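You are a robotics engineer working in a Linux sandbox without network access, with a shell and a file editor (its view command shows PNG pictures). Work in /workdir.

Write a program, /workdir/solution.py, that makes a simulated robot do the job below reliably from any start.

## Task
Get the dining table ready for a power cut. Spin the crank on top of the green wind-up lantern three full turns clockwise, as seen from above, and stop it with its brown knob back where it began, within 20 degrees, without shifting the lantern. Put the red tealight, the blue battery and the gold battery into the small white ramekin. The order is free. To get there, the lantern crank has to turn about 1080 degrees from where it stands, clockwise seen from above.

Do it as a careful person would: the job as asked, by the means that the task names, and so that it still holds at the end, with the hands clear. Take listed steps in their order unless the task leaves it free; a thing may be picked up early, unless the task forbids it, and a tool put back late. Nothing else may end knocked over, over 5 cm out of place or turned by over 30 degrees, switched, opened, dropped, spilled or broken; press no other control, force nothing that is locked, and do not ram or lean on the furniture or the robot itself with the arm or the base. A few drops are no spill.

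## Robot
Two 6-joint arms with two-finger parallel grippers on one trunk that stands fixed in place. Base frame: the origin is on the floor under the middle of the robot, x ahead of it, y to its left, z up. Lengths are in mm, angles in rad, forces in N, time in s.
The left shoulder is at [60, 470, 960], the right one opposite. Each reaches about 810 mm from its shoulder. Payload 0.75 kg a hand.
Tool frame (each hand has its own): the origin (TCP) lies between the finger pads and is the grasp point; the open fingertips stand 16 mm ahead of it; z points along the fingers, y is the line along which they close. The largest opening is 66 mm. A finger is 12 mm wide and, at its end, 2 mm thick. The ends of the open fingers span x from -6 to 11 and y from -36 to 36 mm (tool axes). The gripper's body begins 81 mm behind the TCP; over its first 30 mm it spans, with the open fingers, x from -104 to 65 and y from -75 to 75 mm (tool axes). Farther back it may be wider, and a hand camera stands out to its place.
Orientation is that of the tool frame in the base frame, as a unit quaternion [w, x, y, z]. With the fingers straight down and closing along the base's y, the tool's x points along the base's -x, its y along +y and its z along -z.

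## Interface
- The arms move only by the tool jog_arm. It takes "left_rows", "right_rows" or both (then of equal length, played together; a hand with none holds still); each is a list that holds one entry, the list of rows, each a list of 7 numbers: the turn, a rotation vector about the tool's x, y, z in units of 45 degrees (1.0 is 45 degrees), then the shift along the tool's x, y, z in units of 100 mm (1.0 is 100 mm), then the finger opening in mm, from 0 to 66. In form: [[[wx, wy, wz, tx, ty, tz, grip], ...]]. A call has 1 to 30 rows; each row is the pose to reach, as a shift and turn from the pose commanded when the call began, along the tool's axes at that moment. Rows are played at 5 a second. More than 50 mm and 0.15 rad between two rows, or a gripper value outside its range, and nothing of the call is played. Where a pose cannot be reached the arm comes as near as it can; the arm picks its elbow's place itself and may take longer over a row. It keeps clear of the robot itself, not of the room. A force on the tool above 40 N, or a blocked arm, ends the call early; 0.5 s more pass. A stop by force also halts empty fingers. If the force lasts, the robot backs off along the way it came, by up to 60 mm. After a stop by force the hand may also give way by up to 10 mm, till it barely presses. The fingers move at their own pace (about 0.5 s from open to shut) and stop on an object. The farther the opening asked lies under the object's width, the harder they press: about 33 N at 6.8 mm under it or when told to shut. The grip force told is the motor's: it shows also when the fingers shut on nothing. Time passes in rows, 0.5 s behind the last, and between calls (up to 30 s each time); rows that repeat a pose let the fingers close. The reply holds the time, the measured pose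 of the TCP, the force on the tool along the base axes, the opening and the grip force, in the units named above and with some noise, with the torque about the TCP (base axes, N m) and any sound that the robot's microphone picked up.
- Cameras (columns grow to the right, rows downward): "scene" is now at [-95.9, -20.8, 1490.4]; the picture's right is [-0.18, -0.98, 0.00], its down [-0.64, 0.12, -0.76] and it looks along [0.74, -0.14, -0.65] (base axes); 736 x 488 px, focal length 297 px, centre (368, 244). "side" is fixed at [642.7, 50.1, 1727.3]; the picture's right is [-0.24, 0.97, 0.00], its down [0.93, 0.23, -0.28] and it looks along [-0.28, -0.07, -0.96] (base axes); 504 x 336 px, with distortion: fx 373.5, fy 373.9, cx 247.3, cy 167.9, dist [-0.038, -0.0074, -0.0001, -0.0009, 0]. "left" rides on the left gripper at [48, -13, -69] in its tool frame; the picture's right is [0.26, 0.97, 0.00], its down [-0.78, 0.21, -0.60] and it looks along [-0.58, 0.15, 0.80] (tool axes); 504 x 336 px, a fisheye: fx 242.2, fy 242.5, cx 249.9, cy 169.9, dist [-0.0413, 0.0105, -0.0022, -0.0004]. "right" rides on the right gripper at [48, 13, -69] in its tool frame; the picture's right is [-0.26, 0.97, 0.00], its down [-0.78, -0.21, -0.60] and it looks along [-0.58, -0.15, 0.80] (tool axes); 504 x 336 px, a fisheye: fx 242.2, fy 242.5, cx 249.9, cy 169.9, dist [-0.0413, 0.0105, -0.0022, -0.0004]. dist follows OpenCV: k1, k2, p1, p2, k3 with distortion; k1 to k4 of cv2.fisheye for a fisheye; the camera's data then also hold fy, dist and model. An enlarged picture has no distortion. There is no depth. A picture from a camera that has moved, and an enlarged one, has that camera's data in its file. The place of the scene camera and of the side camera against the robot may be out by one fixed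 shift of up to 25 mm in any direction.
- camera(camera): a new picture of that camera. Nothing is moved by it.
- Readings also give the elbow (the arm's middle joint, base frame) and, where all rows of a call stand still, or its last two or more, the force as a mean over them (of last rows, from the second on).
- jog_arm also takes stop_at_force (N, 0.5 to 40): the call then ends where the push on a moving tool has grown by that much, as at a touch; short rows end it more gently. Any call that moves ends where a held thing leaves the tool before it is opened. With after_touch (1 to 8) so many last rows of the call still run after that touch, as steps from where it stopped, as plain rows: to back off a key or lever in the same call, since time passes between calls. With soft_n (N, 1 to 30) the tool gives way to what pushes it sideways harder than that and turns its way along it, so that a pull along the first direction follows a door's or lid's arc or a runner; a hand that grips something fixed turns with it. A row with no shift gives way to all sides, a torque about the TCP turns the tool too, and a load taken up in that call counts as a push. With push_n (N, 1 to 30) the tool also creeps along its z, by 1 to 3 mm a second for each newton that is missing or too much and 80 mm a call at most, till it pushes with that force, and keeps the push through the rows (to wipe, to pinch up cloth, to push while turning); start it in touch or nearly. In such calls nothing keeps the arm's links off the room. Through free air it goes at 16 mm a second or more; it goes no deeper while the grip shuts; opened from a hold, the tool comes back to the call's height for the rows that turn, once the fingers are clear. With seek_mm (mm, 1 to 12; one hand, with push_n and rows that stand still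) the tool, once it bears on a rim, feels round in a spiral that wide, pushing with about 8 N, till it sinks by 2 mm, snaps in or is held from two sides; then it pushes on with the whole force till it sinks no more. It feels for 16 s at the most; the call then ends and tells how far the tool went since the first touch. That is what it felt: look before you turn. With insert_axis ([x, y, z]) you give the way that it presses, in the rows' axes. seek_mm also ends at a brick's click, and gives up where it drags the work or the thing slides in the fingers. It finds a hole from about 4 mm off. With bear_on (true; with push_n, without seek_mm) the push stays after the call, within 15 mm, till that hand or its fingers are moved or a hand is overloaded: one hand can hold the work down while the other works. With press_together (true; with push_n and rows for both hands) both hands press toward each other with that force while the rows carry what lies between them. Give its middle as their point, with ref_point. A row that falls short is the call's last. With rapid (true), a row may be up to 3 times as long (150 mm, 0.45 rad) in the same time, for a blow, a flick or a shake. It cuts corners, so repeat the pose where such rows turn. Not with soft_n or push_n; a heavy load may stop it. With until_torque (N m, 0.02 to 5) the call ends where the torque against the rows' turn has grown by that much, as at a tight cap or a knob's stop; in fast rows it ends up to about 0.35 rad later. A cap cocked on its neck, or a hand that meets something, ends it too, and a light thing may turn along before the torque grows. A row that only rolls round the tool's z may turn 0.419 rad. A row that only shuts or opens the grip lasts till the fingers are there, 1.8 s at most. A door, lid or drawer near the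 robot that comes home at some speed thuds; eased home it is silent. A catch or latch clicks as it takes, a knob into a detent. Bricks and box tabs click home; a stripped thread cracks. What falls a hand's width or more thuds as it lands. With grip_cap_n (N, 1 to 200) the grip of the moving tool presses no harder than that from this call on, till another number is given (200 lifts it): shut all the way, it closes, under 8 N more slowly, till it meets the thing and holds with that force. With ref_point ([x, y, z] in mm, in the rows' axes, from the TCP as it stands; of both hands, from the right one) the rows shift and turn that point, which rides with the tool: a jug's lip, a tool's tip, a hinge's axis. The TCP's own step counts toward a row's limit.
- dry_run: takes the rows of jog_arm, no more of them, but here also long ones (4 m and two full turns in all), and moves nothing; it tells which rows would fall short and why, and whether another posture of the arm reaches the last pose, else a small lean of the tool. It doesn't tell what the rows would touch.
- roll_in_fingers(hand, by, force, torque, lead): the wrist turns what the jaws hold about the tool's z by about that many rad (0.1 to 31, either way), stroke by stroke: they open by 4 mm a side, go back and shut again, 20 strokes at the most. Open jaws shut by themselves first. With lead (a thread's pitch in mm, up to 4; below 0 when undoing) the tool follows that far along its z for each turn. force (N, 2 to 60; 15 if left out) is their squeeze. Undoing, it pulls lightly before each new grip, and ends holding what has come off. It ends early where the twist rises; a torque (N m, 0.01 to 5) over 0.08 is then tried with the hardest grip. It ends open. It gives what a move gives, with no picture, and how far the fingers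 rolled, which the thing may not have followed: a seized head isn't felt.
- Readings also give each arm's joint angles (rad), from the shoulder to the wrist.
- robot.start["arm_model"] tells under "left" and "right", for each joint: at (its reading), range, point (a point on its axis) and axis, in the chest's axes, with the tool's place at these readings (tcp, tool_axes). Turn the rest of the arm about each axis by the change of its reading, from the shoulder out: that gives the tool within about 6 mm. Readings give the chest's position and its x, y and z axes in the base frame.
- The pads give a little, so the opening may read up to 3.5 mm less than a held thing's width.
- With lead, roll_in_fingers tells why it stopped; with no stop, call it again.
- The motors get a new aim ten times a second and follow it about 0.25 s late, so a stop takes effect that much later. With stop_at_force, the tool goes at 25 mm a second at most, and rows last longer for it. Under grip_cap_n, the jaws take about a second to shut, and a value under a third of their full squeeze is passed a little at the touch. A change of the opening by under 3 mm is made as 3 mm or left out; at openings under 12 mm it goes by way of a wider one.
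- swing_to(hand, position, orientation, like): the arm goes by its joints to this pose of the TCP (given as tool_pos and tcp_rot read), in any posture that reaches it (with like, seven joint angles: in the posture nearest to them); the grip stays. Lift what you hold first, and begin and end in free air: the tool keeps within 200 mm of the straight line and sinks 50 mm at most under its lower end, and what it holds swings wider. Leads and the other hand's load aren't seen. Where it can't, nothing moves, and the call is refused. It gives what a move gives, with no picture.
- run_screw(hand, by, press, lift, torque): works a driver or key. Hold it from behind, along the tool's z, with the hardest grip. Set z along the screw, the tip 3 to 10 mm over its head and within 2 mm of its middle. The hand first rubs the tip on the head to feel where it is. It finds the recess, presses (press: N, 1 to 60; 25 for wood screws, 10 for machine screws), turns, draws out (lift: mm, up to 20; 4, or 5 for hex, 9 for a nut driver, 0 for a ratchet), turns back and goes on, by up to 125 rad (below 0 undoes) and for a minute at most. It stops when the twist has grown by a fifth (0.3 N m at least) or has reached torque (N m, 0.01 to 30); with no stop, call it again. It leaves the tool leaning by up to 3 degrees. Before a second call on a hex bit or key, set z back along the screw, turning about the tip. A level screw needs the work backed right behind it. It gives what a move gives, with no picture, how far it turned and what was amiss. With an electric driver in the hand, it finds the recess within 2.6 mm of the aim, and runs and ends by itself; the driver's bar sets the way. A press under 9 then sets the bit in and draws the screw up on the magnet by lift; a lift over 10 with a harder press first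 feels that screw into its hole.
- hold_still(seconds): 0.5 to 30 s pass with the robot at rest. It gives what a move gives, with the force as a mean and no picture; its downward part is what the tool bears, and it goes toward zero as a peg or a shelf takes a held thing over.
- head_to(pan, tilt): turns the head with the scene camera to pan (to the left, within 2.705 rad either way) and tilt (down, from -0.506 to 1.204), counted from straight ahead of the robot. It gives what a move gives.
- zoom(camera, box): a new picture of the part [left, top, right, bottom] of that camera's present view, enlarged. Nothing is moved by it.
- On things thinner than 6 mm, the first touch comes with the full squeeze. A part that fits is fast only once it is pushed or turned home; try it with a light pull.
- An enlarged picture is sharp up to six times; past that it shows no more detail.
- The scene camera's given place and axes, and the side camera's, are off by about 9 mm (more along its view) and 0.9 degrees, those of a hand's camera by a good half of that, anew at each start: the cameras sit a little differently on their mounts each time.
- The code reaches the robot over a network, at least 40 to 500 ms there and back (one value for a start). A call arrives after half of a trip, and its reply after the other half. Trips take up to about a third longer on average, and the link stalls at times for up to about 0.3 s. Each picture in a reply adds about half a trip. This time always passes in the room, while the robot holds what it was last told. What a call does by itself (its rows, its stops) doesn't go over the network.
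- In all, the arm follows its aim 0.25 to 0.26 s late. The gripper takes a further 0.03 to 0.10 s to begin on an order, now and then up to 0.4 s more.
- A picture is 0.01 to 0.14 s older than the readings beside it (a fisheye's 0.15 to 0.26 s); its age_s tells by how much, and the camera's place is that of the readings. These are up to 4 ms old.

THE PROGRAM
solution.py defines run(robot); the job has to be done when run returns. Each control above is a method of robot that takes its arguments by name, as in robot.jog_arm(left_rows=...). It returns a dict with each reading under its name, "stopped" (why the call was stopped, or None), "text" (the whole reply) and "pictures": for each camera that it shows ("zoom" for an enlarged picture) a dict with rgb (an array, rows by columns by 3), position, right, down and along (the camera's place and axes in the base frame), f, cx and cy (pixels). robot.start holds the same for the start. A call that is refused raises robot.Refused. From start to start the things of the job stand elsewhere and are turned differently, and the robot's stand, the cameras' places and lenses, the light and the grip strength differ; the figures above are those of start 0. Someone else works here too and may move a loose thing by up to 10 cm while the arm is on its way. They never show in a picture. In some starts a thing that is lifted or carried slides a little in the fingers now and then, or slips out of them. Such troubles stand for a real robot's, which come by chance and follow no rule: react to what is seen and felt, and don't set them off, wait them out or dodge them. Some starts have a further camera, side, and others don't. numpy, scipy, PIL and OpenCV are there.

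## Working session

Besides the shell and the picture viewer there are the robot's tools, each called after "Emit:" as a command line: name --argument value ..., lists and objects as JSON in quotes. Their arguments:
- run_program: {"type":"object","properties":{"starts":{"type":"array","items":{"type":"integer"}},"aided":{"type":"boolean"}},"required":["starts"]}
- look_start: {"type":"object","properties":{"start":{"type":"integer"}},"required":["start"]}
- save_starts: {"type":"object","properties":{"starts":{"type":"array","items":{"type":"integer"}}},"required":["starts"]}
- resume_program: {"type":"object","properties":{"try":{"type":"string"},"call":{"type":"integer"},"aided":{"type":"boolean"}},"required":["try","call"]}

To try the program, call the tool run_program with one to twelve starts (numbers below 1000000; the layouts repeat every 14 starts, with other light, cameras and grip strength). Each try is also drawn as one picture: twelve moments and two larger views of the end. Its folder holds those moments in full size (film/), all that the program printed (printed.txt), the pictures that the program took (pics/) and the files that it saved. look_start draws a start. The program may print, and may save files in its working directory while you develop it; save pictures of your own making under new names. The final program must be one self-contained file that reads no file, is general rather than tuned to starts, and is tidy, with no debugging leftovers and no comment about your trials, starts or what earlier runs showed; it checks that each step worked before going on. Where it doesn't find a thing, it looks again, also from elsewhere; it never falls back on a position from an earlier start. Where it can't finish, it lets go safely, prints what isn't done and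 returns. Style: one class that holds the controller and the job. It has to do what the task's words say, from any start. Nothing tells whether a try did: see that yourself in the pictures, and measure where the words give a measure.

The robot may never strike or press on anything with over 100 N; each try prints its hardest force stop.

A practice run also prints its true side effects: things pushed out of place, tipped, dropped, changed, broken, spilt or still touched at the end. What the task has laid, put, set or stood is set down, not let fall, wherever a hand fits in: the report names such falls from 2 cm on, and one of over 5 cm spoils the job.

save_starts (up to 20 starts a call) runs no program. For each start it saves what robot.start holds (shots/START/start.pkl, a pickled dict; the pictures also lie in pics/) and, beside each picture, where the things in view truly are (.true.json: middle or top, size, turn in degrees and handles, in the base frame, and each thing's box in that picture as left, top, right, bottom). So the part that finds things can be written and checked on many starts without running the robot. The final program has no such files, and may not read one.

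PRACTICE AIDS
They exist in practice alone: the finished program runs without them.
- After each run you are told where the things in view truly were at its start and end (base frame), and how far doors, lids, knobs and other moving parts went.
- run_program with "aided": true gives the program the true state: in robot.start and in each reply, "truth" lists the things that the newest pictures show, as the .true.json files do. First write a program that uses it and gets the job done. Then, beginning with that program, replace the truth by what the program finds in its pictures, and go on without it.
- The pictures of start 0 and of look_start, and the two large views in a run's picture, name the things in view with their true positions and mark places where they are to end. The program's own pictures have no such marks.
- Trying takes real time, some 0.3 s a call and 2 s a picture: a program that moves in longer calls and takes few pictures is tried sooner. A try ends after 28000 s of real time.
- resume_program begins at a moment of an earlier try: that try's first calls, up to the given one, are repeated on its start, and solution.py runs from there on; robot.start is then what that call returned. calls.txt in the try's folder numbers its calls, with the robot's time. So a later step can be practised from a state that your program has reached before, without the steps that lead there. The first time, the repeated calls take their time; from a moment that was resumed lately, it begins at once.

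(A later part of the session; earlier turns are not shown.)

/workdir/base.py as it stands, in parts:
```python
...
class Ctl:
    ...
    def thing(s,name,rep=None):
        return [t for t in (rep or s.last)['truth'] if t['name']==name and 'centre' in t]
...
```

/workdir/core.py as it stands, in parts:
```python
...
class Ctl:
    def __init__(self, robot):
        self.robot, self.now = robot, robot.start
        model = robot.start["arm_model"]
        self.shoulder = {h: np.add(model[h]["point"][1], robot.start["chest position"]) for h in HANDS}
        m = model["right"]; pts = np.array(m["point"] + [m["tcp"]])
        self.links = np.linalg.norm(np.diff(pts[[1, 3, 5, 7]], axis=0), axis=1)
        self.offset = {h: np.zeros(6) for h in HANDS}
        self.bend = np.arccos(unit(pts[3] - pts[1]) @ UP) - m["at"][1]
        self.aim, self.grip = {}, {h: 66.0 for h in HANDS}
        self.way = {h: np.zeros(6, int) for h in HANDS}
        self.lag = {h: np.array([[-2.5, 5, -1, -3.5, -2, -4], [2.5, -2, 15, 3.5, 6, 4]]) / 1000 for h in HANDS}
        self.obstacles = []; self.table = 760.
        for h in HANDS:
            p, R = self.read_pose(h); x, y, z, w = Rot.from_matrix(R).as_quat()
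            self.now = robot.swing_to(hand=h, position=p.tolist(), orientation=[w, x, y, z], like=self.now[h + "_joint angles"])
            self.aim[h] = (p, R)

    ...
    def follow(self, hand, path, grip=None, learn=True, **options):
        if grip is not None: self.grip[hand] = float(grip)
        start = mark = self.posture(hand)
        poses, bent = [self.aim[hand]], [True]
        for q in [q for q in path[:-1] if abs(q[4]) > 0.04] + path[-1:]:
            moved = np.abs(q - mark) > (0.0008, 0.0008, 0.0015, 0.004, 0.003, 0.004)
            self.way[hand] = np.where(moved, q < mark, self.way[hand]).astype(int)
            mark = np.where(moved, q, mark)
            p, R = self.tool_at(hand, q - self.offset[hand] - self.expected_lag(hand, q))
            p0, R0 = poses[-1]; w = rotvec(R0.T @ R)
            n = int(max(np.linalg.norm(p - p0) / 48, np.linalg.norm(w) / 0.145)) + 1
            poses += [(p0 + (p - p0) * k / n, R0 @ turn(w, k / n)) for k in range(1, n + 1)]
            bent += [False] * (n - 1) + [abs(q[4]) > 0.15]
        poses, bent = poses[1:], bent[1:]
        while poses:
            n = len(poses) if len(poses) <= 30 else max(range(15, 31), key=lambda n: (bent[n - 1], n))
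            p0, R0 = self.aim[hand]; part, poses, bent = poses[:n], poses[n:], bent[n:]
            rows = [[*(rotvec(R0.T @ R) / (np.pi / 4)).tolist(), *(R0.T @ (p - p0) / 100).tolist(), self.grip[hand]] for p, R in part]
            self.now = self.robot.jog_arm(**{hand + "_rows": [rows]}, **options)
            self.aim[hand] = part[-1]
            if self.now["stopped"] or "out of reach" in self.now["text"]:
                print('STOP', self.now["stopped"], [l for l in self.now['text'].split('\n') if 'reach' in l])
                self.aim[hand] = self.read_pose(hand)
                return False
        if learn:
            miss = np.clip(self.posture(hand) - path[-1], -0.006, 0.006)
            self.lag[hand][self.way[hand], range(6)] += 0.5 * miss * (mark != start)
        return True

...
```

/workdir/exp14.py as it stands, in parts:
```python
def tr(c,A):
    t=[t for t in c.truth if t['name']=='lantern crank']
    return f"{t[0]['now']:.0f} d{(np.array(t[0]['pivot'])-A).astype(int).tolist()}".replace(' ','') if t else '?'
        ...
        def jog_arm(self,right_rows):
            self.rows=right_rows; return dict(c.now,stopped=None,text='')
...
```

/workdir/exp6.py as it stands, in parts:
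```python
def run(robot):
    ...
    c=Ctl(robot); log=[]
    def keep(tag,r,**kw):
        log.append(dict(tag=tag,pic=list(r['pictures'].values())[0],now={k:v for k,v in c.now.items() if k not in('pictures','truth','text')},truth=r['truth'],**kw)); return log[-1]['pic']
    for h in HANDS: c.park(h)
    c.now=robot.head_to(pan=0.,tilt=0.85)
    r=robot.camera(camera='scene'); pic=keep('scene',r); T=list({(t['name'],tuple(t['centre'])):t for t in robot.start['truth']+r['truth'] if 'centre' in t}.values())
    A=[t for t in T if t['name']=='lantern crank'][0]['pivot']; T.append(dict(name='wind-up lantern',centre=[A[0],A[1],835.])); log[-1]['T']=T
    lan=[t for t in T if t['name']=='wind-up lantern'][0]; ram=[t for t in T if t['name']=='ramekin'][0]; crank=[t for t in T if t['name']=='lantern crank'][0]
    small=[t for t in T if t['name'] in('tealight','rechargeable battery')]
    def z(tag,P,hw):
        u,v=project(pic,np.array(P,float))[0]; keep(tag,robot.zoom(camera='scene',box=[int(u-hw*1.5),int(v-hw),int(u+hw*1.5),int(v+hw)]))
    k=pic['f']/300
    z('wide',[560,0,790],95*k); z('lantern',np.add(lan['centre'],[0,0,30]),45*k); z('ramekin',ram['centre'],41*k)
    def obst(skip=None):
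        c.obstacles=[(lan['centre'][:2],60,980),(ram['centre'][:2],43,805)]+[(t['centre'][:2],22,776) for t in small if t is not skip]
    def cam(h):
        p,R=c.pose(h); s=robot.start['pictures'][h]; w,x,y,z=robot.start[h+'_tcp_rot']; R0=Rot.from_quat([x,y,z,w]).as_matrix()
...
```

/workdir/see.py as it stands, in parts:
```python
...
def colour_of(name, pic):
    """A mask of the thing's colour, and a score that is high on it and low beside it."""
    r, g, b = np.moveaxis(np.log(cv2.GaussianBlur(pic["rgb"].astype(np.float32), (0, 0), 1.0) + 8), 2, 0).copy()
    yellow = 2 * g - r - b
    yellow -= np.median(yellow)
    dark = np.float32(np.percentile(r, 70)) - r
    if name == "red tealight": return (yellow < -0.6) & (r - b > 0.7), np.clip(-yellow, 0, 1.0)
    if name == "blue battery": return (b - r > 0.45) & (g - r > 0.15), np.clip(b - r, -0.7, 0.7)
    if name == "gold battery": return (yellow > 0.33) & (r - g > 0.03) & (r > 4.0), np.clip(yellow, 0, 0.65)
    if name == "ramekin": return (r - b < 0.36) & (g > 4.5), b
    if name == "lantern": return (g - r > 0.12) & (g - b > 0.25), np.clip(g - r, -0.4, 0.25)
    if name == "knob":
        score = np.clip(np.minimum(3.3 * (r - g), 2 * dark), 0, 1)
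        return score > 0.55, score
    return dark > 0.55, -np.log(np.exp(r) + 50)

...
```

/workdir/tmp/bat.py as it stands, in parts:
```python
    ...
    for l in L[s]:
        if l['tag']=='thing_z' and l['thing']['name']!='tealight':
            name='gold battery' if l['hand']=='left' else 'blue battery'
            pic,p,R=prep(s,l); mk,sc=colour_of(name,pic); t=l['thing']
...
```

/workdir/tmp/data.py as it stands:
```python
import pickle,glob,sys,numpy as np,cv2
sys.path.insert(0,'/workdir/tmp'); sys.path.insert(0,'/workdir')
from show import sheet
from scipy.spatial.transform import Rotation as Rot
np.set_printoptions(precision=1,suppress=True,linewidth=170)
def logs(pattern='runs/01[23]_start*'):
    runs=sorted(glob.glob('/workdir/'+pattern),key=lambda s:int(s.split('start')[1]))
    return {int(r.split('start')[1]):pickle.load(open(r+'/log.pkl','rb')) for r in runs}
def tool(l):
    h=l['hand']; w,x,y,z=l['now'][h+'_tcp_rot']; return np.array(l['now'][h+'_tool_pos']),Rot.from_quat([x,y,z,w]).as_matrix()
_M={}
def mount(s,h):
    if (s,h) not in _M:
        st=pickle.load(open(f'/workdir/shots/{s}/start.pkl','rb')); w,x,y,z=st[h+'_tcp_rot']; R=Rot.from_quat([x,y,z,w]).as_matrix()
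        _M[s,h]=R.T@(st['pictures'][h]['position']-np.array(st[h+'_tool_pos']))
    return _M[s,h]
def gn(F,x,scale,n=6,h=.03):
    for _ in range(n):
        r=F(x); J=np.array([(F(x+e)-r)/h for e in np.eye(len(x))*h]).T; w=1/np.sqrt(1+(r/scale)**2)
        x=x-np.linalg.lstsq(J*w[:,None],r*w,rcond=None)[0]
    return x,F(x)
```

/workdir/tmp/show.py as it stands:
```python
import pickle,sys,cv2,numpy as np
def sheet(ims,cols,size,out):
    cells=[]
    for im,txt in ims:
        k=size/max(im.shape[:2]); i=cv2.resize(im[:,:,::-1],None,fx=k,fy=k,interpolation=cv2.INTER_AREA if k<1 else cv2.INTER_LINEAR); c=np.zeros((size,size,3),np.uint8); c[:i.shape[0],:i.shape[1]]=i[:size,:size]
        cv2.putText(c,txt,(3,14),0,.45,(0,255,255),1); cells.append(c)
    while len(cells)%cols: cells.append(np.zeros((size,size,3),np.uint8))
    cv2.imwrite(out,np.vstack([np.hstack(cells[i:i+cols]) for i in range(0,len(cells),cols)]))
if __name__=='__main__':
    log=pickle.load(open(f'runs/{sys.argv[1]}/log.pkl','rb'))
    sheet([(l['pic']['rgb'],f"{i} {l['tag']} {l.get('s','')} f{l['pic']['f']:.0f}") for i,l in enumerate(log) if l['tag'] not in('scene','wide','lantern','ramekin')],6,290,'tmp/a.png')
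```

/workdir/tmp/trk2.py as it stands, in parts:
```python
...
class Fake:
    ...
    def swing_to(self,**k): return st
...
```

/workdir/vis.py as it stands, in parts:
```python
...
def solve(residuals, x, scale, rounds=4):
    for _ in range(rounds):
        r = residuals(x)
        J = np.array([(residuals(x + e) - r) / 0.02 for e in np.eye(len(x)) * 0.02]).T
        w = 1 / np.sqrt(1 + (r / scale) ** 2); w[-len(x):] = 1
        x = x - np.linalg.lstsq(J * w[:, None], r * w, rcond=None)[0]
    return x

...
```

View /workdir/tmp/a.png

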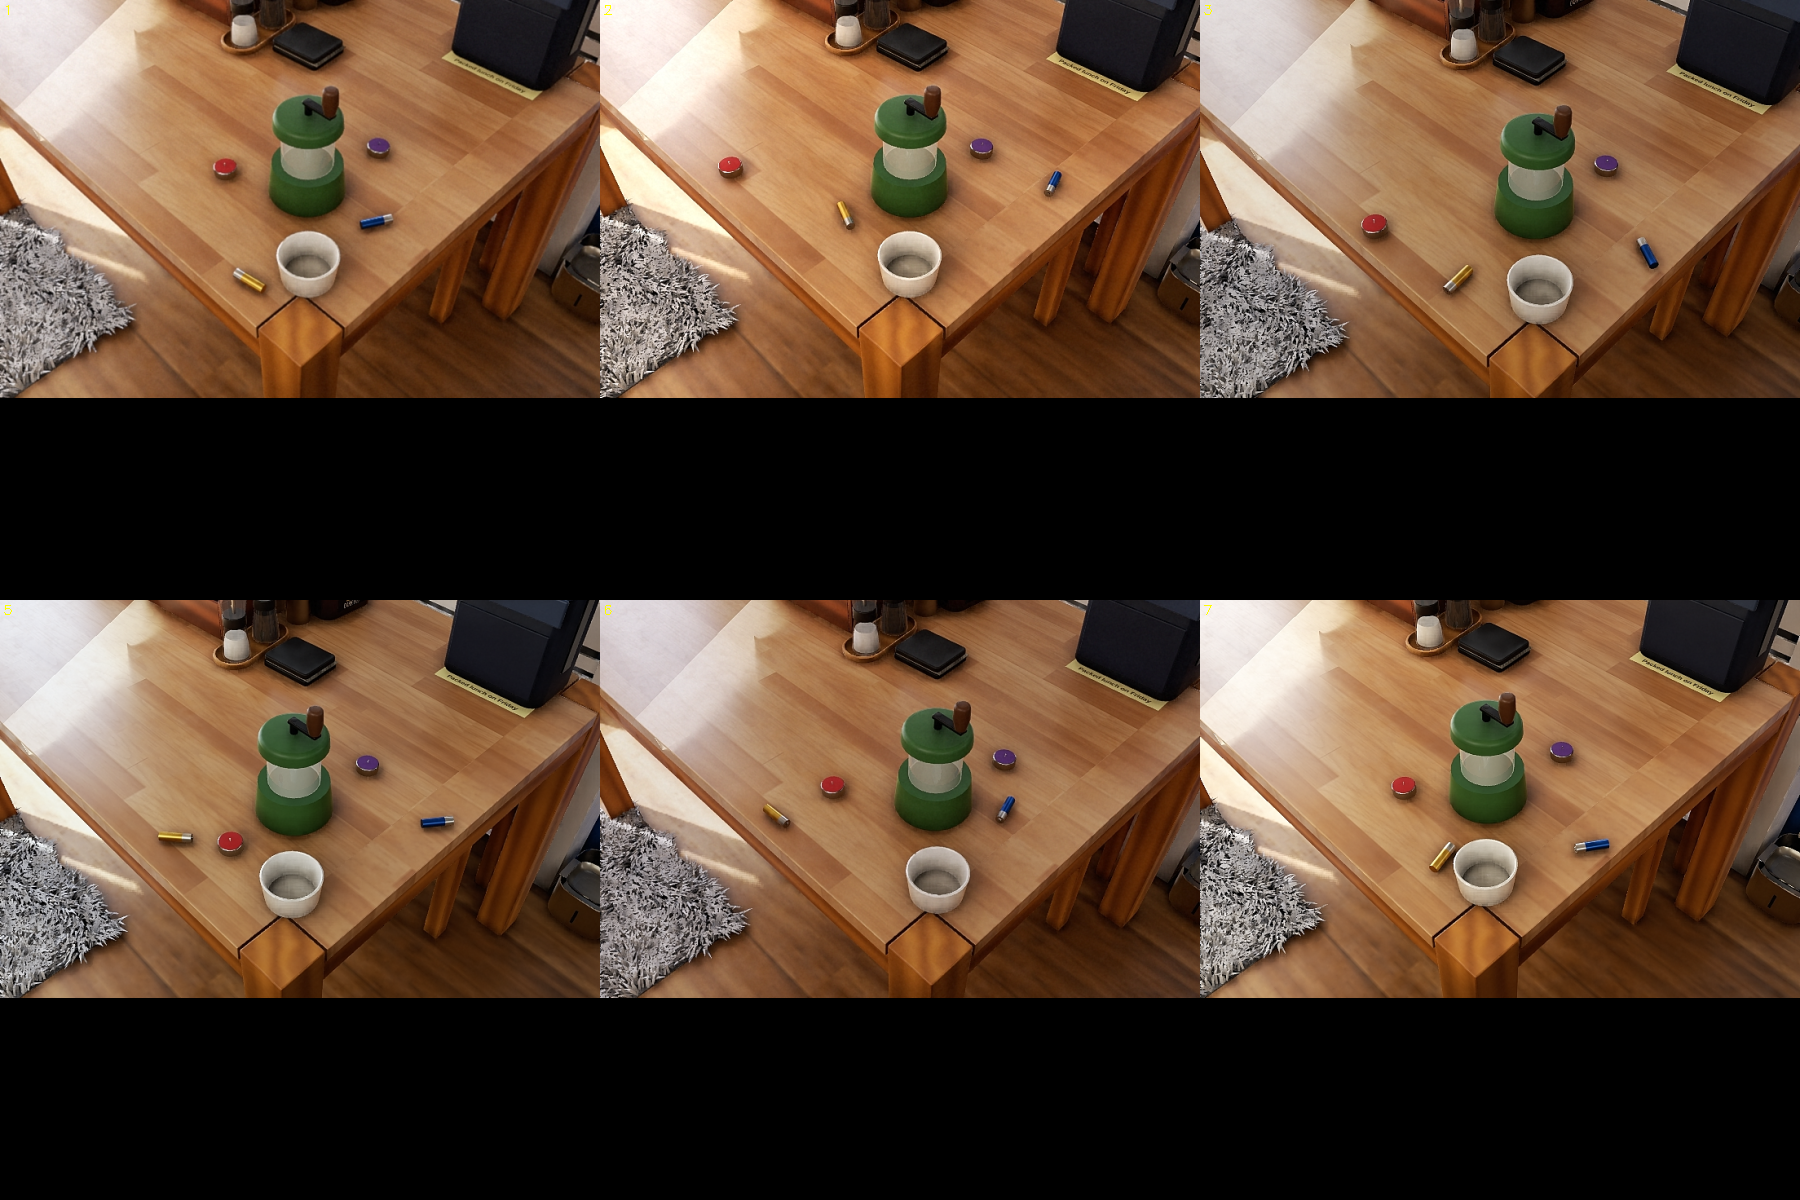

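```bash
cd /workdir && cat > main.py <<'E'
"""Readies the table for a power cut: puts the batteries and the tealight into the ramekin and winds the lantern.

Lengths are in mm. A thing's pose is (x, y, z, lean about x, lean about y, turn), with the angles in degrees.
An arm's posture is its six moving joints in rad, mirrored so that both arms share one model.
"""
import itertools

import cv2
import numpy as np
from scipy.optimize import least_squares
from scipy.spatial.transform import Rotation

HANDS = ("left", "right")
UP = np.array([0.0, 0.0, 1.0])
norm = np.linalg.norm


# ---------------------------------------------------------------- geometry

def unit(v):
    return v / norm(v)


def turn(vector):
    return cv2.Rodrigues(np.array(vector, float))[0]


def rot_y(a):
    return turn((0, a, 0))


def rot_z(a):
    return turn((0, 0, a))


def rotvec(R):
    return Rotation.from_matrix(R).as_rotvec()


def wrapped(angle, period=360):
    return (angle + period / 2) % period - period / 2


def axes_of(x):
    return turn(np.radians([x[3], x[4], 0])) @ rot_z(np.radians(x[5]))


def placed(points, x):
    return x[:3] + points @ axes_of(x).T


def lathe(*profile):
    """Points on the rings (radius, height) of a round body."""
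    a = np.linspace(0, 2 * np.pi, 36, endpoint=False)
    return np.vstack([np.c_[r * np.cos(a), r * np.sin(a), np.full(36, z)] for r, z in profile])


def block(*spans):
    return np.array(list(itertools.product(*(np.linspace(a, b, abs(b - a) // 19 + 2) for a, b in spans))))


def finger(opening, side, length):
    """The corners of a finger's wedge-shaped end, in the tool frame."""
    return np.array([(x, side * y, 16 - h) for h in (0, length) for x in (-2.5 - 0.318 * h, 7.5 + 0.202 * h)
                     for y in (opening / 2 + 0.085 * h, opening / 2 + 1.6 + 0.428 * h)])


def finger_points(opening):
    """Points all along the edges of both fingers, in the tool frame."""
    tips = [finger(opening, side, h)[4:] for side in (1, -1) for h in (*range(0, 48, 4), 54, 62)]
    return np.vstack(tips + [block((-31, 31), (-27 - int(opening) // 2, 27 + int(opening) // 2), (-56, -69))])


def tool_frames(yaws, pitches, rolls):
    """Orientations with the fingers down, leaning by pitch about the closing line and by roll across it."""
    for yaw, pitch, roll in itertools.product(np.radians(yaws), np.radians(pitches), np.radians(rolls)):
        yield rot_z(yaw) @ turn((roll, 0, 0)) @ rot_y(np.pi - pitch), pitch, roll


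GRIPPER_BODY = np.vstack([block((-38, 32), (-75, 75), (-78, -104)), block((38, 65), (-26, 26), (-69, -97)),
                          block((-62, -110), (-22, 22), (-95, -145)), block((-32, 32), (-32, 32), (-110, -230))])

# The lantern, about the middle of its cap's top, with the crank along x.
CRANK, KNOB_RADIUS = 40.0, 12.0
LANTERN_BASE = lathe((61.8, -150), (55.5, -91.6))
LANTERN_CAP = lathe((51.5, -21.3), (51.5, -10.5), (49.5, -3.4), (20, 0))
KNOB = lathe((7.6, 21), (KNOB_RADIUS, 40.2), (11.1, 58.7), (8.8, 61.9)) + (CRANK, 0, 0)

# The other things: the ramekin about the middle of its rim, the rest about their middles.
# A battery lies along x with its bare end ahead, so the coloured sleeve sits back from its middle.
RAMEKIN_DEPTH, RAMEKIN_FLOOR, RAMEKIN_MOUTH = 40.0, 33.0, 39.0
SLEEVE_BACK = 8.7
SLEEVE = lathe((6.5, -17), (6.5, 17))[:, [2, 0, 1]] - (SLEEVE_BACK, 0, 0)
BATTERY = dict(height=7.2, width=14.5, mark=SLEEVE, patch=(35, 14), radius=27,
               body=lathe(*((7.2, s) for s in np.linspace(-25, 25, 7)))[::3, [2, 0, 1]])
THINGS = {
    "blue battery": BATTERY,
    "gold battery": BATTERY,
    "red tealight": dict(height=7.2, width=38.0, mark=lathe((18, 7)), patch=(31, 31), radius=20,
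                         body=lathe((19, -7.2), (10, -7.2), (19, 7.5))[::2]),
    "ramekin": dict(height=44.0, mark=lathe((43.2, 0)), patch=(90, 74), radius=44),
    "lantern": dict(height=146.0, radius=62),
}
BATTERIES = ("blue battery", "gold battery")
LOOSE = BATTERIES + ("red tealight",)

# How the level, open hand meets the knob in each half turn. Side 1 pushes leftwards with the right finger, side -1
# rightwards with the left one. Against the knob's course (0 is straight away from the shoulder): the hand's yaw, and
# how far the knob stands ahead of the fingertips. The yaw keeps the push near the course, so the lantern stays put.
STROKES = {1: ((-10, 32, 53, 137, 185), (-42, -42, -42, 42, 42), (-5, -3, -9, -21, -37)),
           -1: ((0, 38, 95, 115, 140, 167, 190), (-42, -42, 15, 15, 15, 42, 42), (5, -7, -16, -22, -18, -10, -5))}
WINDING = 1080.0
CRANK_OPENING = 64.0
GRIP_N = 20


# ---------------------------------------------------------------- pictures

def project(pic, points):
    d = np.atleast_2d(points) - pic["position"]
    x, y, z = d @ pic["right"], d @ pic["down"], d @ pic["along"]
    scale = 1 / np.maximum(z, 1e-6)
    if pic.get("model") == "fisheye":
        r = np.hypot(x, y)
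        t = np.arctan2(r, z)
        scale = t * (1 + sum(k * t ** (2 * i + 2) for i, k in enumerate(pic["dist"]))) / np.maximum(r, 1e-9)
    return np.c_[pic["cx"] + pic["f"] * x * scale, pic["cy"] + pic.get("fy", pic["f"]) * y * scale]


def rays(pic, pixels):
    return pic["along"] + (np.atleast_2d(pixels) - (pic["cx"], pic["cy"])) / pic["f"] @ [pic["right"], pic["down"]]


def on_level(pic, pixels, z):
    d = rays(pic, pixels)
    return pic["position"] + d * (z - pic["position"][2]) / np.minimum(d[:, 2:], -1e-3)


def pixels_per_mm(pic, point):
    return pic["f"] / max((point - pic["position"]) @ pic["along"], 20)


def carried(pic, p, R):
    """The picture with its camera turned by R and shifted by p."""
    return dict(pic, position=p + R @ pic["position"], **{k: R @ pic[k] for k in ("right", "down", "along")})


def log_colours(pic):
    return np.moveaxis(np.log(cv2.GaussianBlur(pic["rgb"].astype(np.float32), (0, 0), 1.0) + 8), 2, 0).copy()


def colour_of(name, pic):
    """A mask of the thing's colour, and a score that is high on the thing and low beside it."""
    r, g, b = log_colours(pic)
    yellow = 2 * g - r - b
    yellow -= np.median(yellow)
    dark = np.float32(np.percentile(r, 70)) - r
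    if name == "red tealight":
        return (yellow < -0.6) & (r - b > 0.7), np.clip(-yellow, 0, 1.0)
    if name == "blue battery":
        return (b - r > 0.45) & (g - r > 0.15), np.clip(b - r, -0.7, 0.7)
    if name == "gold battery":
        return (yellow > 0.33) & (r - g > 0.03) & (r > 4.0), np.clip(yellow, 0, 0.65)
    if name == "ramekin":
        return (r - b < 0.36) & (g > 4.5), 2 * np.clip(b - r, -0.55, 0) + 0.5 * b
    if name == "lantern":
        return (g - r > 0.12) & (g - b > 0.25), np.clip(g - r, -0.4, 0.25)
    if name == "knob":
        score = np.clip(np.minimum(3.3 * (r - g), 2 * dark), 0, 1)
        return score > 0.55, score
    return dark > 0.55, -np.log(np.exp(r) + 50)


def patches(mask, bridge):
    """The pixels (column, row) of each larger patch of the mask, with gaps up to that wide bridged."""
    mask = cv2.morphologyEx(mask.astype(np.uint8), cv2.MORPH_CLOSE, np.ones((int(bridge) | 1,) * 2))
    _, labels, stats, _ = cv2.connectedComponentsWithStats(mask)
    largest = 1 + np.argsort(-stats[1:, cv2.CC_STAT_AREA])[:30]
    return [np.argwhere(labels == k)[:, ::-1] for k in largest if stats[k, cv2.CC_STAT_AREA] > 30]


def spot(pic, name, z):
    """Rough poses on the level z of the patches that have the thing's colour and about its size, best first."""
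    shape, found = THINGS[name], []
    scale = pic["f"] / (pic["position"][2] - z)
    for pixels in patches(colour_of(name, pic)[0] & ~pic["hidden"], 3 * scale):
        points = on_level(pic, pixels, z)
        spread, directions = np.linalg.eigh(np.cov(points[:, :2].T))
        misfit = np.abs(np.log(np.sqrt(12 * np.abs(spread[::-1]) + 1) / shape["patch"])).max()
        if misfit < 0.6:
            x = np.array([0, 0, 0, 0, 0, np.degrees(np.arctan2(directions[1, 1], directions[0, 1]))])
            x[:2] = (points.mean(0) - placed(shape["mark"], x).mean(0))[:2]
            found.append((misfit, x + (0, 0, z, 0, 0, 0)))
    return [x for _, x in sorted(found, key=lambda f: f[0])]


def silhouette(pic, points):
    return cv2.convexHull(project(pic, points).astype(np.float32))[:, 0].astype(float)


def sides(polygon):
    edge = np.roll(polygon, -1, 0) - polygon
    length = np.maximum(norm(edge, axis=1), 1e-6)
    return edge, length, np.c_[edge[:, 1], -edge[:, 0]] / length[:, None]


def outside(polygon, pixels):
    """How far each pixel lies outside a convex polygon."""
    _, length, normal = sides(polygon)
    return (pixels @ normal.T - (polygon * normal).sum(1))[:, length > 0.05].max(1, initial=-1e3)


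def fill(pic, bodies, grow=0):
    mask = np.zeros(pic["rgb"].shape[:2], np.uint8)
    for body in bodies:
        polygon = np.round(np.clip(silhouette(pic, body), -1e4, 1e4)).astype(np.int32)
        cv2.fillConvexPoly(mask, polygon, 1)
        if grow:
            cv2.polylines(mask, [polygon], True, 1, 2 * grow)
    return mask > 0


def edges_near(score, polygon, span, hidden):
    """The pixels near a polygon where the score falls most steeply outwards; how many of its samples are in sight,
    and how many there are."""
    edge, length, normal = sides(polygon)
    ends = np.cumsum(length)
    s = np.arange(0, ends[-1], max(min(4.0, ends[-1] / 60), ends[-1] / 600))[:-1]
    i = np.searchsorted(ends, s)
    at, normal = polygon[i] + edge[i] * (1 - (ends[i] - s) / length[i])[:, None], normal[i]
    seen = ((at > 4) & (at < np.array(score.shape[::-1]) - 5)).all(1)
    seen[seen] = ~hidden[at[seen, 1].astype(int), at[seen, 0].astype(int)]
    at, normal = at[seen], normal[seen]
    if len(at) == 0:
        return at, 0, len(s)
    t = np.arange(-span - 3, span + 4.0)
    where = (at[:, None] + t[:, None] * normal[:, None]).astype(np.float32)
    profile = cv2.remap(score, where, None, cv2.INTER_LINEAR, borderMode=cv2.BORDER_REPLICATE)
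    drop = profile[:, :-4] - profile[:, 4:]
    k = drop[:, 1:-1].argmax(1) + 1
    a, b, c = (drop[np.arange(len(k)), k + j] for j in (-1, 0, 1))
    shift = t[k + 2] + np.clip(0.5 * (a - c) / np.minimum(a - 2 * b + c, -1e-6), -1, 1)
    return (at + shift[:, None] * normal)[b > max(0.1, 0.3 * np.percentile(b, 75))], len(at), len(s)


def fit(pic, parts, x, doubt, spans, prior=None):
    """Moves convex parts (points and score picture; later ones stand in front) onto their edges. Gives the pose, and
    for each part the share of its visible outline that lies on an edge and the share of its outline in sight."""
    x = np.array(x, float)
    prior = x if prior is None else prior

    def misses(x):
        return [outside(silhouette(pic, placed(points, x)), at) for (points, _), (at, _, _) in zip(parts, found)]

    for span in spans:
        bodies = [placed(points, x) for points, _ in parts]
        found = [edges_near(score, silhouette(pic, bodies[k]), span, pic["hidden"] | fill(pic, bodies[k + 1:], 4))
                 for k, (_, score) in enumerate(parts)]
        for _ in range(3):
            r = np.concatenate(misses(x))
            J = np.array([(np.concatenate(misses(x + e)) - r) / 0.02 for e in np.eye(6) * 0.02]).T
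            weight, hold = 1 / (1 + (4 * r / span) ** 2), (span / 2 / np.array(doubt)) ** 2
            x = x - np.linalg.solve(J.T @ (J * weight[:, None]) + np.diag(hold),
                                    J.T @ (r * weight) + hold * (x - prior))
    return x, np.array([(np.sum(np.abs(r) < 1.8) / max(n, 1), n / total) for r, (_, n, total) in zip(misses(x), found)])


def align(pic, mask, parts, x, slack):
    """The pose, shifted square to the view by up to slack, that best lays the parts on the mask."""
    scale = pixels_per_mm(pic, x[:3])
    pad = int(slack * scale / 4) + 1
    layers = np.where(mask, 1, -0.7) * ~pic["hidden"], fill(pic, [placed(points, x) for points in parts])
    evidence, shape = (cv2.resize(a.astype(np.float32), None, fx=0.25, fy=0.25, interpolation=cv2.INTER_AREA)
                       for a in layers)
    match = cv2.matchTemplate(np.pad(evidence, pad), shape, cv2.TM_CCORR)
    down, right = (np.array(np.unravel_index(match.argmax(), match.shape)) - pad) * 4 / scale
    return np.r_[x[:3] + right * pic["right"] + down * pic["down"], x[3:]]


def fit_mark(pic, name, mark, x, doubt):
    """The pose at which the thing's coloured part fits the picture, or None."""
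    mask, score = colour_of(name, pic)
    spans = [max(3, round(mm * pixels_per_mm(pic, x[:3]))) for mm in (5, 2.5, 1.2, 0)]
    x, ((on_edge, in_sight),) = fit(pic, [(mark, score)], x, doubt, spans)
    area = fill(pic, [placed(mark, x)]) & ~pic["hidden"]
    coloured = name == "ramekin" or mask[area].sum() > 0.4 * area.sum()
    return x if on_edge > 0.45 and in_sight > 0.35 and coloured else None


def fit_lantern(pic, x, slack, swing, doubt):
    """The lantern's pose, with the crank's angle (sought within swing) as its turn, or None."""
    green, green_score = colour_of("lantern", pic)
    brown, brown_score = colour_of("knob", pic)
    body = [(LANTERN_BASE, green_score), (LANTERN_CAP, green_score)]
    for _ in range(2 if slack else 0):
        x = align(pic, green, (LANTERN_BASE, LANTERN_CAP), x, slack)
    prior = x
    x, _ = fit(pic, body, x, doubt, (30, 15, 8, 5) if slack else (16, 8, 5))
    evidence = np.where(brown, 1, -1) * ~pic["hidden"]
    x[5] = max(x[5] + np.arange(-swing, swing + 1, 3),
               key=lambda a: evidence[fill(pic, [placed(KNOB, np.r_[x[:5], a])])].sum())
    x, (_, cap, knob) = fit(pic, body + [(KNOB, brown_score)], x, doubt, (10, 5, 3), np.r_[prior[:5], x[5]])
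    return x if cap[0] > 0.3 and knob[0] > 0.35 and knob[1] > 0.4 else None


def reversed_battery(x):
    """The battery's pose with the same sleeve, but with its bare end the other way."""
    return np.r_[placed(np.array([-2 * SLEEVE_BACK, 0, 0]), x), x[3:5], x[5] + 180]


def bare_end_evidence(pic, x):
    """Positive if grey metal shows where the pose has the battery's bare end rather than at its other end."""
    r, _, b = log_colours(pic)
    end = lathe((3, 13), (3, 21))[:, [2, 0, 1]]
    areas = [fill(pic, [placed(end, y)]) & ~pic["hidden"] for y in (x, reversed_battery(x))]
    ahead, behind = (np.median(np.abs(r - b)[area]) if area.any() else 0.45 for area in areas)
    return behind - ahead


# ---------------------------------------------------------------- the robot and its job

class PowerCut:
    """The arms' controller, the use of the cameras, and the job. Trouble in a step is raised as RuntimeError."""

    def __init__(self, robot):
        self.robot, self.now = robot, robot.start
        model = robot.start["arm_model"]
        arm = np.array(model["right"]["point"] + [model["right"]["tcp"]])
        self.shoulder = {h: np.add(model[h]["point"][1], robot.start["chest position"]) for h in HANDS}
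        self.links = norm(np.diff(arm[[1, 3, 5, 7]], axis=0), axis=1)
        self.bend = np.arccos(unit(arm[3] - arm[1]) @ UP) - model["right"]["at"][1]
        self.sent = {}                                              # the posture last commanded
        self.grip = {h: CRANK_OPENING for h in HANDS}
        self.offset = {h: np.zeros(6) for h in HANDS}               # true joint angles less their readings
        self.falling = {h: np.zeros(6, int) for h in HANDS}         # 1 for a joint whose angle last went down
        self.lag = {h: np.array([[-2.5, 5, -1, -3.5, -2, -4], [2.5, -2, 15, 3.5, 6, 4]]) / 1000 for h in HANDS}
        self.camera = {}                                            # for the hands, in the tool frame
        for h in HANDS:
            p, R = self.read_pose(h)
            self.camera[h] = carried(robot.start["pictures"][h], -R.T @ p, R.T)
        self.camera_shift = {"scene": np.zeros(3)}                  # corrections of the cameras' given places
        self.sightings = {h: [] for h in HANDS}
        self.table = None
        self.table_for = {}                                         # the table's height as each arm reckons it
        self.where = {}
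        self.held = None
        self.contents = {}                                          # poses from the middle of the ramekin's rim
        self.knob = self.knob_goal = None                           # angles that count whole turns
        self.wound = False

    # ------------------------------------------------------------ arm model

    def read_pose(self, hand):
        w, x, y, z = self.now[hand + "_tcp_rot"]
        return np.array(self.now[hand + "_tool_pos"], float), Rotation.from_quat([x, y, z, w]).as_matrix()

    def posture(self, hand):
        mirror = -1 if hand == "left" else 1
        q = np.delete(self.now[hand + "_joint angles"], 2) * (mirror, 1, 1, mirror, 1, mirror)
        return q + (0, self.bend, -self.bend, 0, 0, 0) + self.offset[hand]

    def pose(self, hand):
        return self.tool_at(hand, self.posture(hand))

    def tool_at(self, hand, q):
        upper = rot_z(q[0]) @ rot_y(q[1])
        fore = upper @ rot_y(q[2])
        R = fore @ rot_z(q[3]) @ rot_y(q[4]) @ rot_z(q[5])
        return self.shoulder[hand] + self.links @ [upper[:, 2], fore[:, 2], R[:, 2]], R

    def joints(self, hand, p, R, reach=600):
        """The elbow-up posture for a pose of the tool, or None if the joints don't allow it."""
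        upper, fore, tool = self.links
        wrist = p - tool * R[:, 2] - self.shoulder[hand]
        d = norm(wrist)
        if not 200 < d < reach:
            return None
        line, azimuth = np.arctan2(norm(wrist[:2]), wrist[2]), np.arctan2(wrist[1], wrist[0])
        a = line - np.arccos((upper ** 2 + d ** 2 - fore ** 2) / (2 * upper * d))
        b = line + np.arccos((fore ** 2 + d ** 2 - upper ** 2) / (2 * fore * d))
        M = (rot_z(azimuth) @ rot_y(b)).T @ R
        q = np.array([azimuth, a, b - a, np.arctan2(M[1, 2], M[0, 2]), np.arccos(np.clip(M[2, 2], -1, 1)),
                      np.arctan2(M[2, 1], -M[2, 0])])
        return q if 0.17 < q[4] < 2.1 and max(abs(q[3]), abs(q[5])) < 2.95 else None

    def level_posture(self, hand, tips, heading):
        """The posture, camera up and wrist bent only sideways, with the fingertips' middle there and that heading."""
        azimuth = np.radians(self.bearing(hand, tips))
        q = np.array([azimuth, 1.0, 0.9, np.pi / 2, heading - azimuth, np.pi / 2])
        free = [0, 1, 2, 4, 5]

        def miss(q):
            p, R = self.tool_at(hand, q)
            return np.r_[p + R @ (5, 0, 16) - tips, 100 * R[2, 1], 100 * (np.arctan2(R[1, 2], R[0, 2]) - heading)]

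        for _ in range(12):
            r = miss(q)
            if np.abs(r).max() < 0.02:
                return q if q[2] > 0 else None
            J = np.array([(miss(q + e) - r) / 1e-4 for e in np.eye(6)[free] * 1e-4]).T
            q[free] -= np.clip(np.linalg.lstsq(J, r, rcond=None)[0], -0.3, 0.3)
        return None

    def bearing(self, hand, point):
        d = point[:3] - self.shoulder[hand]
        return np.degrees(np.arctan2(d[1], d[0]))

    def nearer_hand(self, point):
        return min(HANDS, key=lambda h: norm(point[:3] - self.shoulder[h]))

    def clearance(self, hand, q, apart_from=None, table=False):
        """The least gap between the forearm, the hand with its load, and the known things."""
        p, R = self.tool_at(hand, q)
        parts = [finger_points(self.grip[hand]), GRIPPER_BODY] + ([self.load()] if self.held else [])
        elbow = self.shoulder[hand] + self.links[0] * (rot_z(q[0]) @ rot_y(q[1]))[:, 2]
        forearm = np.linspace(p - self.links[2] * R[:, 2], elbow, 8)
        points = np.vstack([p + np.vstack(parts) @ R.T, forearm])
        thickness = np.r_[np.zeros(len(points) - 8), np.full(8, 35)]
        gaps = [points[:, 2] - self.table] if table and self.table else [np.full(len(points), 1e3)]
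        for name, x in self.where.items():
            if name != apart_from:
                top = x[2] + {"lantern": 64, "ramekin": 1}.get(name, 8)
                out, over = norm(points[:, :2] - x[:2], axis=1) - THINGS[name]["radius"], points[:, 2] - top
                gaps.append(np.hypot(np.maximum(out, 0), np.maximum(over, 0)) + np.minimum(np.maximum(out, over), 0))
        return (np.array(gaps) - thickness).min()

    def load(self):
        """Points on the held thing, in the tool frame."""
        return self.held["middle"] + THINGS[self.held["name"]]["body"] @ self.held["axes"].T

    # ------------------------------------------------------------ motion

    def aim_for(self, hand, q):
        """The command that lets the soft joints come to rest at q."""
        falling = self.falling[hand]
        lag = self.lag[hand][falling, range(6)]
        lag[1] += falling[1] * 1e-4 * (self.links[0] * np.sin(q[1]) + self.links[1] * np.sin(q[1] + q[2]))
        return q - self.offset[hand] - lag

    def take_control(self, hand):
        """Commands the arm to where it is, so that later rows start from a known pose."""
        self.now = self.robot.hold_still(seconds=0.5)
        self.sent[hand] = self.aim_for(hand, self.posture(hand))
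        p, R = self.tool_at(hand, self.sent[hand])
        x, y, z, w = Rotation.from_matrix(R).as_quat()
        self.now = self.robot.swing_to(hand=hand, position=p.tolist(), orientation=[w, x, y, z],
                                       like=self.now[hand + "_joint angles"])

    def jog(self, hand, aims, **options):
        p0, R0 = self.tool_at(hand, self.sent[hand])
        rows = [np.r_[rotvec(R0.T @ R) / (np.pi / 4), R0.T @ (p - p0) / 100, self.grip[hand]].tolist()
                for p, R in (self.tool_at(hand, q) for q in aims)]
        self.now = self.robot.jog_arm(**{hand + "_rows": [rows]}, **options)
        self.sent[hand] = aims[-1]
        if self.now["stopped"] or "out of reach" in self.now["text"]:
            raise RuntimeError(f"the {hand} arm stopped: {self.now['stopped'] or 'out of reach'}")

    def set_grip(self, hand, opening):
        self.grip[hand] = opening
        self.jog(hand, [self.sent[hand]] * 2, grip_cap_n=GRIP_N)

    def follow(self, hand, path):
        """Takes the arm through these postures."""
        if any(q is None for q in path):
            raise RuntimeError(f"the {hand} arm can't take a pose on its way")
        mark, aims = self.posture(hand), [self.sent[hand]]
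        for q in path:
            moved = np.abs(q - mark) > (0.0008, 0.0008, 0.0015, 0.004, 0.003, 0.004)
            self.falling[hand] = np.where(moved, q < mark, self.falling[hand]).astype(int)
            mark = np.where(moved, q, mark)
            aim = self.aim_for(hand, q)
            (p0, R0), (p1, R1) = self.tool_at(hand, aims[-1]), self.tool_at(hand, aim)
            n = int(max(norm(p1 - p0) / 45, norm(rotvec(R0.T @ R1)) / 0.14)) + 1
            aims += list(np.linspace(aims[-1], aim, n + 1)[1:])
        del aims[0]
        while aims:
            # A call shouldn't end with the wrist straight, where its two rolling joints line up.
            n = len(aims) if len(aims) <= 30 else max(range(15, 31), key=lambda n: (abs(aims[n - 1][4]) > 0.15, n))
            self.jog(hand, aims[:n])
            del aims[:n]

    def straight(self, hand, p, R, step):
        p0, R0 = self.pose(hand)
        w = rotvec(R0.T @ R)
        n = int(max(norm(p - p0) / step, norm(w) / 0.08)) + 1
        return [self.joints(hand, p0 + (p - p0) * s, R0 @ turn(w * s)) for s in np.linspace(0, 1, n + 1)[1:]]

    def move(self, hand, p, R, step=10.0, within=np.inf):
        """A slow, straight move, from whose miss the joints' lag is learnt."""
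        for _ in range(3):
            start, path = self.posture(hand), self.straight(hand, p, R, step)
            self.follow(hand, path)
            miss = np.clip(self.posture(hand) - path[-1], -0.006, 0.006)
            self.lag[hand][self.falling[hand], range(6)] += 0.5 * miss * (np.abs(path[-1] - start) > 0.002)
            if norm(self.pose(hand)[0] - p) < within:
                return

    @staticmethod
    def sweep(*stops):
        path = []
        for a, b in zip(stops, stops[1:]):
            n = int(np.abs((b - a) / (0.06, 0.06, 0.08, 0.13, 0.13, 0.13)).max()) + 1
            path += list(np.linspace(a, b, n + 1)[1:])
        return path

    def travel(self, hand, goal):
        """Goes to a posture by the lowest route that keeps clear. A load goes straight, over the table, if it can."""
        if goal is None:
            raise RuntimeError(f"the {hand} arm can't reach its goal")
        start, lift = self.posture(hand), np.array([0, -1, 0, 0, 0, 0])
        routes = [self.sweep(start, goal)]
        routes += [self.sweep(start, start + by * lift, goal + by * lift, goal) for by in (0.1, 0.2, 0.3, 0.45, 0.6)]
        if self.held:
            line = self.straight(hand, *self.tool_at(hand, goal), 20)
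            if all(q is not None for q in line) and np.abs(np.diff([start] + line, axis=0)).max() < 0.5:
                routes.insert(0, line)
        ends = min(self.clearance(hand, q, table=True) for q in (start, goal))
        wanted = min(ends - 4, 20 if self.held else 45)
        self.follow(hand, max(routes, key=lambda path: min(wanted, *(self.clearance(hand, q, table=True) for q in path))))

    def park(self, hand):
        side = 1 if hand == "left" else -1
        goal = self.joints(hand, self.shoulder[hand] + (260, -60 * side, 110), rot_z(-0.23 * side) @ rot_y(np.pi))
        if np.abs(goal - self.posture(hand)).max() > 0.15:
            self.travel(hand, goal)

    def withdraw(self, hand):
        """Lifts the hand clear of whatever it works at, bends the wrist its usual way, and parks the arm."""
        start = self.posture(hand)
        if self.clearance(hand, start, table=True) < 60 or start[4] < 0.3:
            lifted = start - (0, 0.15, 0, 0, 0, 0)
            bent = np.r_[lifted[:4], max(lifted[4], 0.5), lifted[5]]
            self.follow(hand, list(np.linspace(start, lifted, 8)[1:]) + self.sweep(lifted, bent))
        self.park(hand)

    def hover(self, hand, point, distance):
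        """Points the hand at a place from that far above it."""
        def cost(plan):
            q, pitch = plan
            return 30 * pitch ** 2 + 2 * q[5] ** 2 + 0.02 * max(50 - self.clearance(hand, q), 0) ** 2

        frames = tool_frames(self.bearing(hand, point) + np.arange(-60, 61, 20), range(0, 61, 5), [0])
        plans = [(self.joints(hand, point - distance * R[:, 2], R, 585), pitch) for R, pitch, _ in frames]
        self.travel(hand, min((p for p in plans if p[0] is not None), key=cost, default=[None])[0])

    # ------------------------------------------------------------ seeing

    def look(self, camera, centre, radius):
        """An enlarged picture of a place, with its camera's corrected data and a mask of what the fingers hide."""
        view = self.camera[camera]
        if camera in HANDS:
            self.now = self.robot.hold_still(seconds=0.5)
            view = carried(view, *self.pose(camera))
        size = np.array(view["rgb"].shape[1::-1]) - 1
        half = min(view["f"] * np.arctan(radius / norm(centre - view["position"])), size.min() / 2)
        middle = np.clip(project(view, centre)[0], half, size - half)
        box = [int(v) for v in (*(middle - half), *(middle + half))]
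        pic, fingers = self.robot.zoom(camera=camera, box=box)["pictures"]["zoom"], []
        if camera in HANDS:
            p, R = self.read_pose(camera)
            pic = carried(pic, self.camera_shift.get(camera, 0) - R.T @ p, R.T)
            p, R = self.pose(camera)
            pic = carried(pic, p, R)
            if camera in self.camera_shift:
                fingers = [p + finger(self.now[camera + "_width"], side, 62) @ R.T for side in (1, -1)]
        else:
            pic = carried(pic, self.camera_shift[camera], np.eye(3))
        return dict(pic, hidden=fill(pic, fingers, 6))

    def look_at_fingers(self, hand, radius):
        """A picture of the fingertips, in the tool frame."""
        p, R = self.pose(hand)
        pic = self.look(hand, p + 12 * R[:, 2], radius)
        p, R = self.pose(hand)
        return carried(pic, -R.T @ p, R.T)

    def calibrate_camera(self, hand):
        """Finds from the look of the open fingers where the hand's camera truly sits."""
        self.camera_shift.pop(hand, None)
        opening = self.now[hand + "_width"]
        pic = self.look_at_fingers(hand, opening / 2 + 24)
        mask, score = colour_of("fingers", pic)
        fingers = [finger(opening, side, 45) for side in (1, -1)]
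        x, match = fit(pic, [(f, score) for f in fingers], align(pic, mask, fingers, np.zeros(6), 14),
                       (8, 8, 8, 0.01, 0.01, 0.01), (40, 20, 10, 5, 3), np.zeros(6))
        if match[:, 0].min() < 0.35:
            raise RuntimeError(f"the {hand} fingers don't show clearly")
        self.camera_shift[hand] = -x[:3]

    def calibrate_arm(self, hand, x, same_place=False):
        """Refines the joints' offsets by a sighting of a thing that stands upright (and, if so told, where it stood
        at the sighting before). Gives the thing's pose under the new offsets."""
        sightings = self.sightings[hand]
        p, R = self.pose(hand)
        visit = sightings[-1][0] if same_place else len(sightings)
        sightings.append((visit, self.posture(hand) - self.offset[hand], R.T @ (x[:3] - p), R.T @ axes_of(x)[:, 2]))
        visits = np.array([s[0] for s in sightings])

        def misses(offset):
            poses = [self.tool_at(hand, s[1] + offset) for s in sightings]
            places = np.array([p + R @ s[2] for (p, R), s in zip(poses, sightings)])
            leans = np.array([(R @ s[3])[:2] for (_, R), s in zip(poses, sightings)])
            spread = places - [places[visits == v].mean(0) for v in visits]
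            return np.r_[spread.ravel(), np.degrees(leans).ravel() / 0.8, np.degrees(offset) / (1.2, 1, 1.6, 3.5, 3, 3.5)]

        self.offset[hand] = least_squares(misses, self.offset[hand], loss="soft_l1", f_scale=1.5, x_scale=0.01).x
        p1, R1 = self.pose(hand)
        return np.r_[p1 + R1 @ R.T @ (x[:3] - p), 0, 0, x[5] + np.degrees(rotvec(R1 @ R.T)[2])]

    def see(self, camera, name, x, slack):
        """The pose of a thing that is expected within slack of x, and the picture; None if it isn't seen."""
        shape = THINGS[name]
        pic = self.look(camera, x[:3], shape["radius"] + 8 + slack)
        if self.held and camera in HANDS:
            p, R = self.pose(camera)
            pic["hidden"] |= fill(pic, [p + self.load() @ R.T], 6)
        guesses = [align(pic, colour_of(name, pic)[0], [shape["mark"]], x, slack)] + spot(pic, name, x[2])[:3]
        doubt = (15, 15, 15, 3, 3, 15) if camera in HANDS else (15, 15, 0.1, 0.3, 0.3, 15)
        for guess in guesses:
            guess[:3] = on_level(pic, project(pic, guess[:3]), x[2])
            seen = fit_mark(pic, name, shape["mark"], guess, doubt)
            if seen is not None and abs(seen[2] - x[2]) < 20 + slack / 2:
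                return seen, pic
        return None, pic

    def see_near(self, hand, name, x, slack):
        """Like see, with a second look farther round; the thing has to be found."""
        for reach in (slack, 130):
            seen, pic = self.see(hand, name, x, reach)
            if seen is not None:
                return (seen, pic) if reach == slack else self.see_near_again(hand, name, seen, pic)
        raise RuntimeError(f"the {hand} hand doesn't see the {name}")

    def see_near_again(self, hand, name, seen, pic):
        closer = self.see(hand, name, seen, 15)
        return (seen, pic) if closer[0] is None else closer

    def see_ramekin(self, hand, slack=25):
        seen, _ = self.see_near(hand, "ramekin", self.where["ramekin"], slack)
        x = self.where["ramekin"] = self.calibrate_arm(hand, seen)
        self.table_for[hand] = x[2] - THINGS["ramekin"]["height"]
        return x

    def see_lantern(self, camera, x, slack, swing, doubt=(15, 15, 15, 3, 3, 15)):
        return fit_lantern(self.look(camera, x[:3] - 25 * UP, 95 + slack), x, slack, swing, doubt)

    def find_lantern(self):
        """Turns the head till it shows the lantern, whose size tells its distance and so the table's height."""
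        for pan, tilt in ((0, 0.85), (0, 0.6), (0.6, 0.8), (-0.6, 0.8)):
            self.robot.head_to(pan=pan, tilt=tilt)
            self.camera["scene"] = self.robot.camera(camera="scene")["pictures"]["scene"]
            pic = carried(self.camera["scene"], self.camera_shift["scene"], np.eye(3))
            for pixels in patches(colour_of("lantern", pic)[0], 9)[:5]:
                depth = pic["f"] * 2 * THINGS["lantern"]["radius"] / (np.ptp(pixels[:, 0]) + 2)
                top = pic["position"] + depth * rays(pic, (pixels.min(0) + pixels.max(0)) / 2)[0] + 85 * UP
                if norm(top - self.shoulder[self.nearer_hand(top)]) < 950:
                    x = self.see_lantern("scene", np.r_[top, 0, 0, 0], 40, 180, (60, 60, 60, 1, 1, 15))
                    if x is not None:
                        self.where["lantern"] = x * (1, 1, 1, 0, 0, 1)
                        self.table = x[2] - THINGS["lantern"]["height"]
                        return
        raise RuntimeError("the lantern isn't seen")

    def find_in(self, camera, pic, name):
        """Checks the likely patches of a wide picture closely, and gives the pose of the one that is the thing."""
        for rough in spot(pic, name, self.table + THINGS[name]["height"])[:6]:
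            if norm(rough[:3] - self.shoulder[self.nearer_hand(rough)]) < 820:
                x, close = self.see(camera, name, rough, 25)
                if x is not None:
                    return reversed_battery(x) if name in BATTERIES and bare_end_evidence(close, x) < 0 else x
        return None

    def survey(self, names):
        """Parks the arms and finds these things afresh with the head's camera. Those not seen become unknown."""
        for hand in HANDS:
            self.park(hand)
        wide = self.look("scene", np.r_[self.where["lantern"][:2], self.table], 420)
        for name in names:
            x = self.find_in("scene", wide, name)
            self.where.pop(name, None)
            if x is not None:
                self.where[name] = x

    def search(self, name):
        """Seeks a thing with the hands' cameras, over the ramekin and all round the lantern."""
        middle = np.r_[self.where["lantern"][:2], self.table]
        places = [middle + rot_z(np.radians(a)) @ (180, 0, 0) for a in (130, 70, 20, -20, -70, -130)]
        if "ramekin" in self.where:
            places.insert(0, np.r_[self.where["ramekin"][:2], self.table])
        for place in places:
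            hand = self.nearer_hand(place)
            self.park(HANDS[hand == "left"])
            self.hover(hand, place, 240)
            x = self.find_in(hand, self.look(hand, place, 300), name)
            if x is not None:
                self.where[name] = x
                return self.park(hand)
        raise RuntimeError(f"the {name} isn't seen")

    def locate(self, name):
        """Surveys the ramekin and what is still to go into it, and searches on for the ramekin and this thing."""
        self.survey(["ramekin"] + [n for n in LOOSE if n not in self.contents])
        for wanted in ("ramekin", name):
            if wanted not in self.where:
                self.search(wanted)
        return self.where[name]

    # ------------------------------------------------------------ filling the ramekin

    def in_ramekin(self, x):
        return norm(x[:2] - self.where["ramekin"][:2]) < RAMEKIN_MOUTH

    def grasp_point(self, name, R):
        """Where in the tool frame the thing's middle comes to lie when the fingertips reach just down to the table."""
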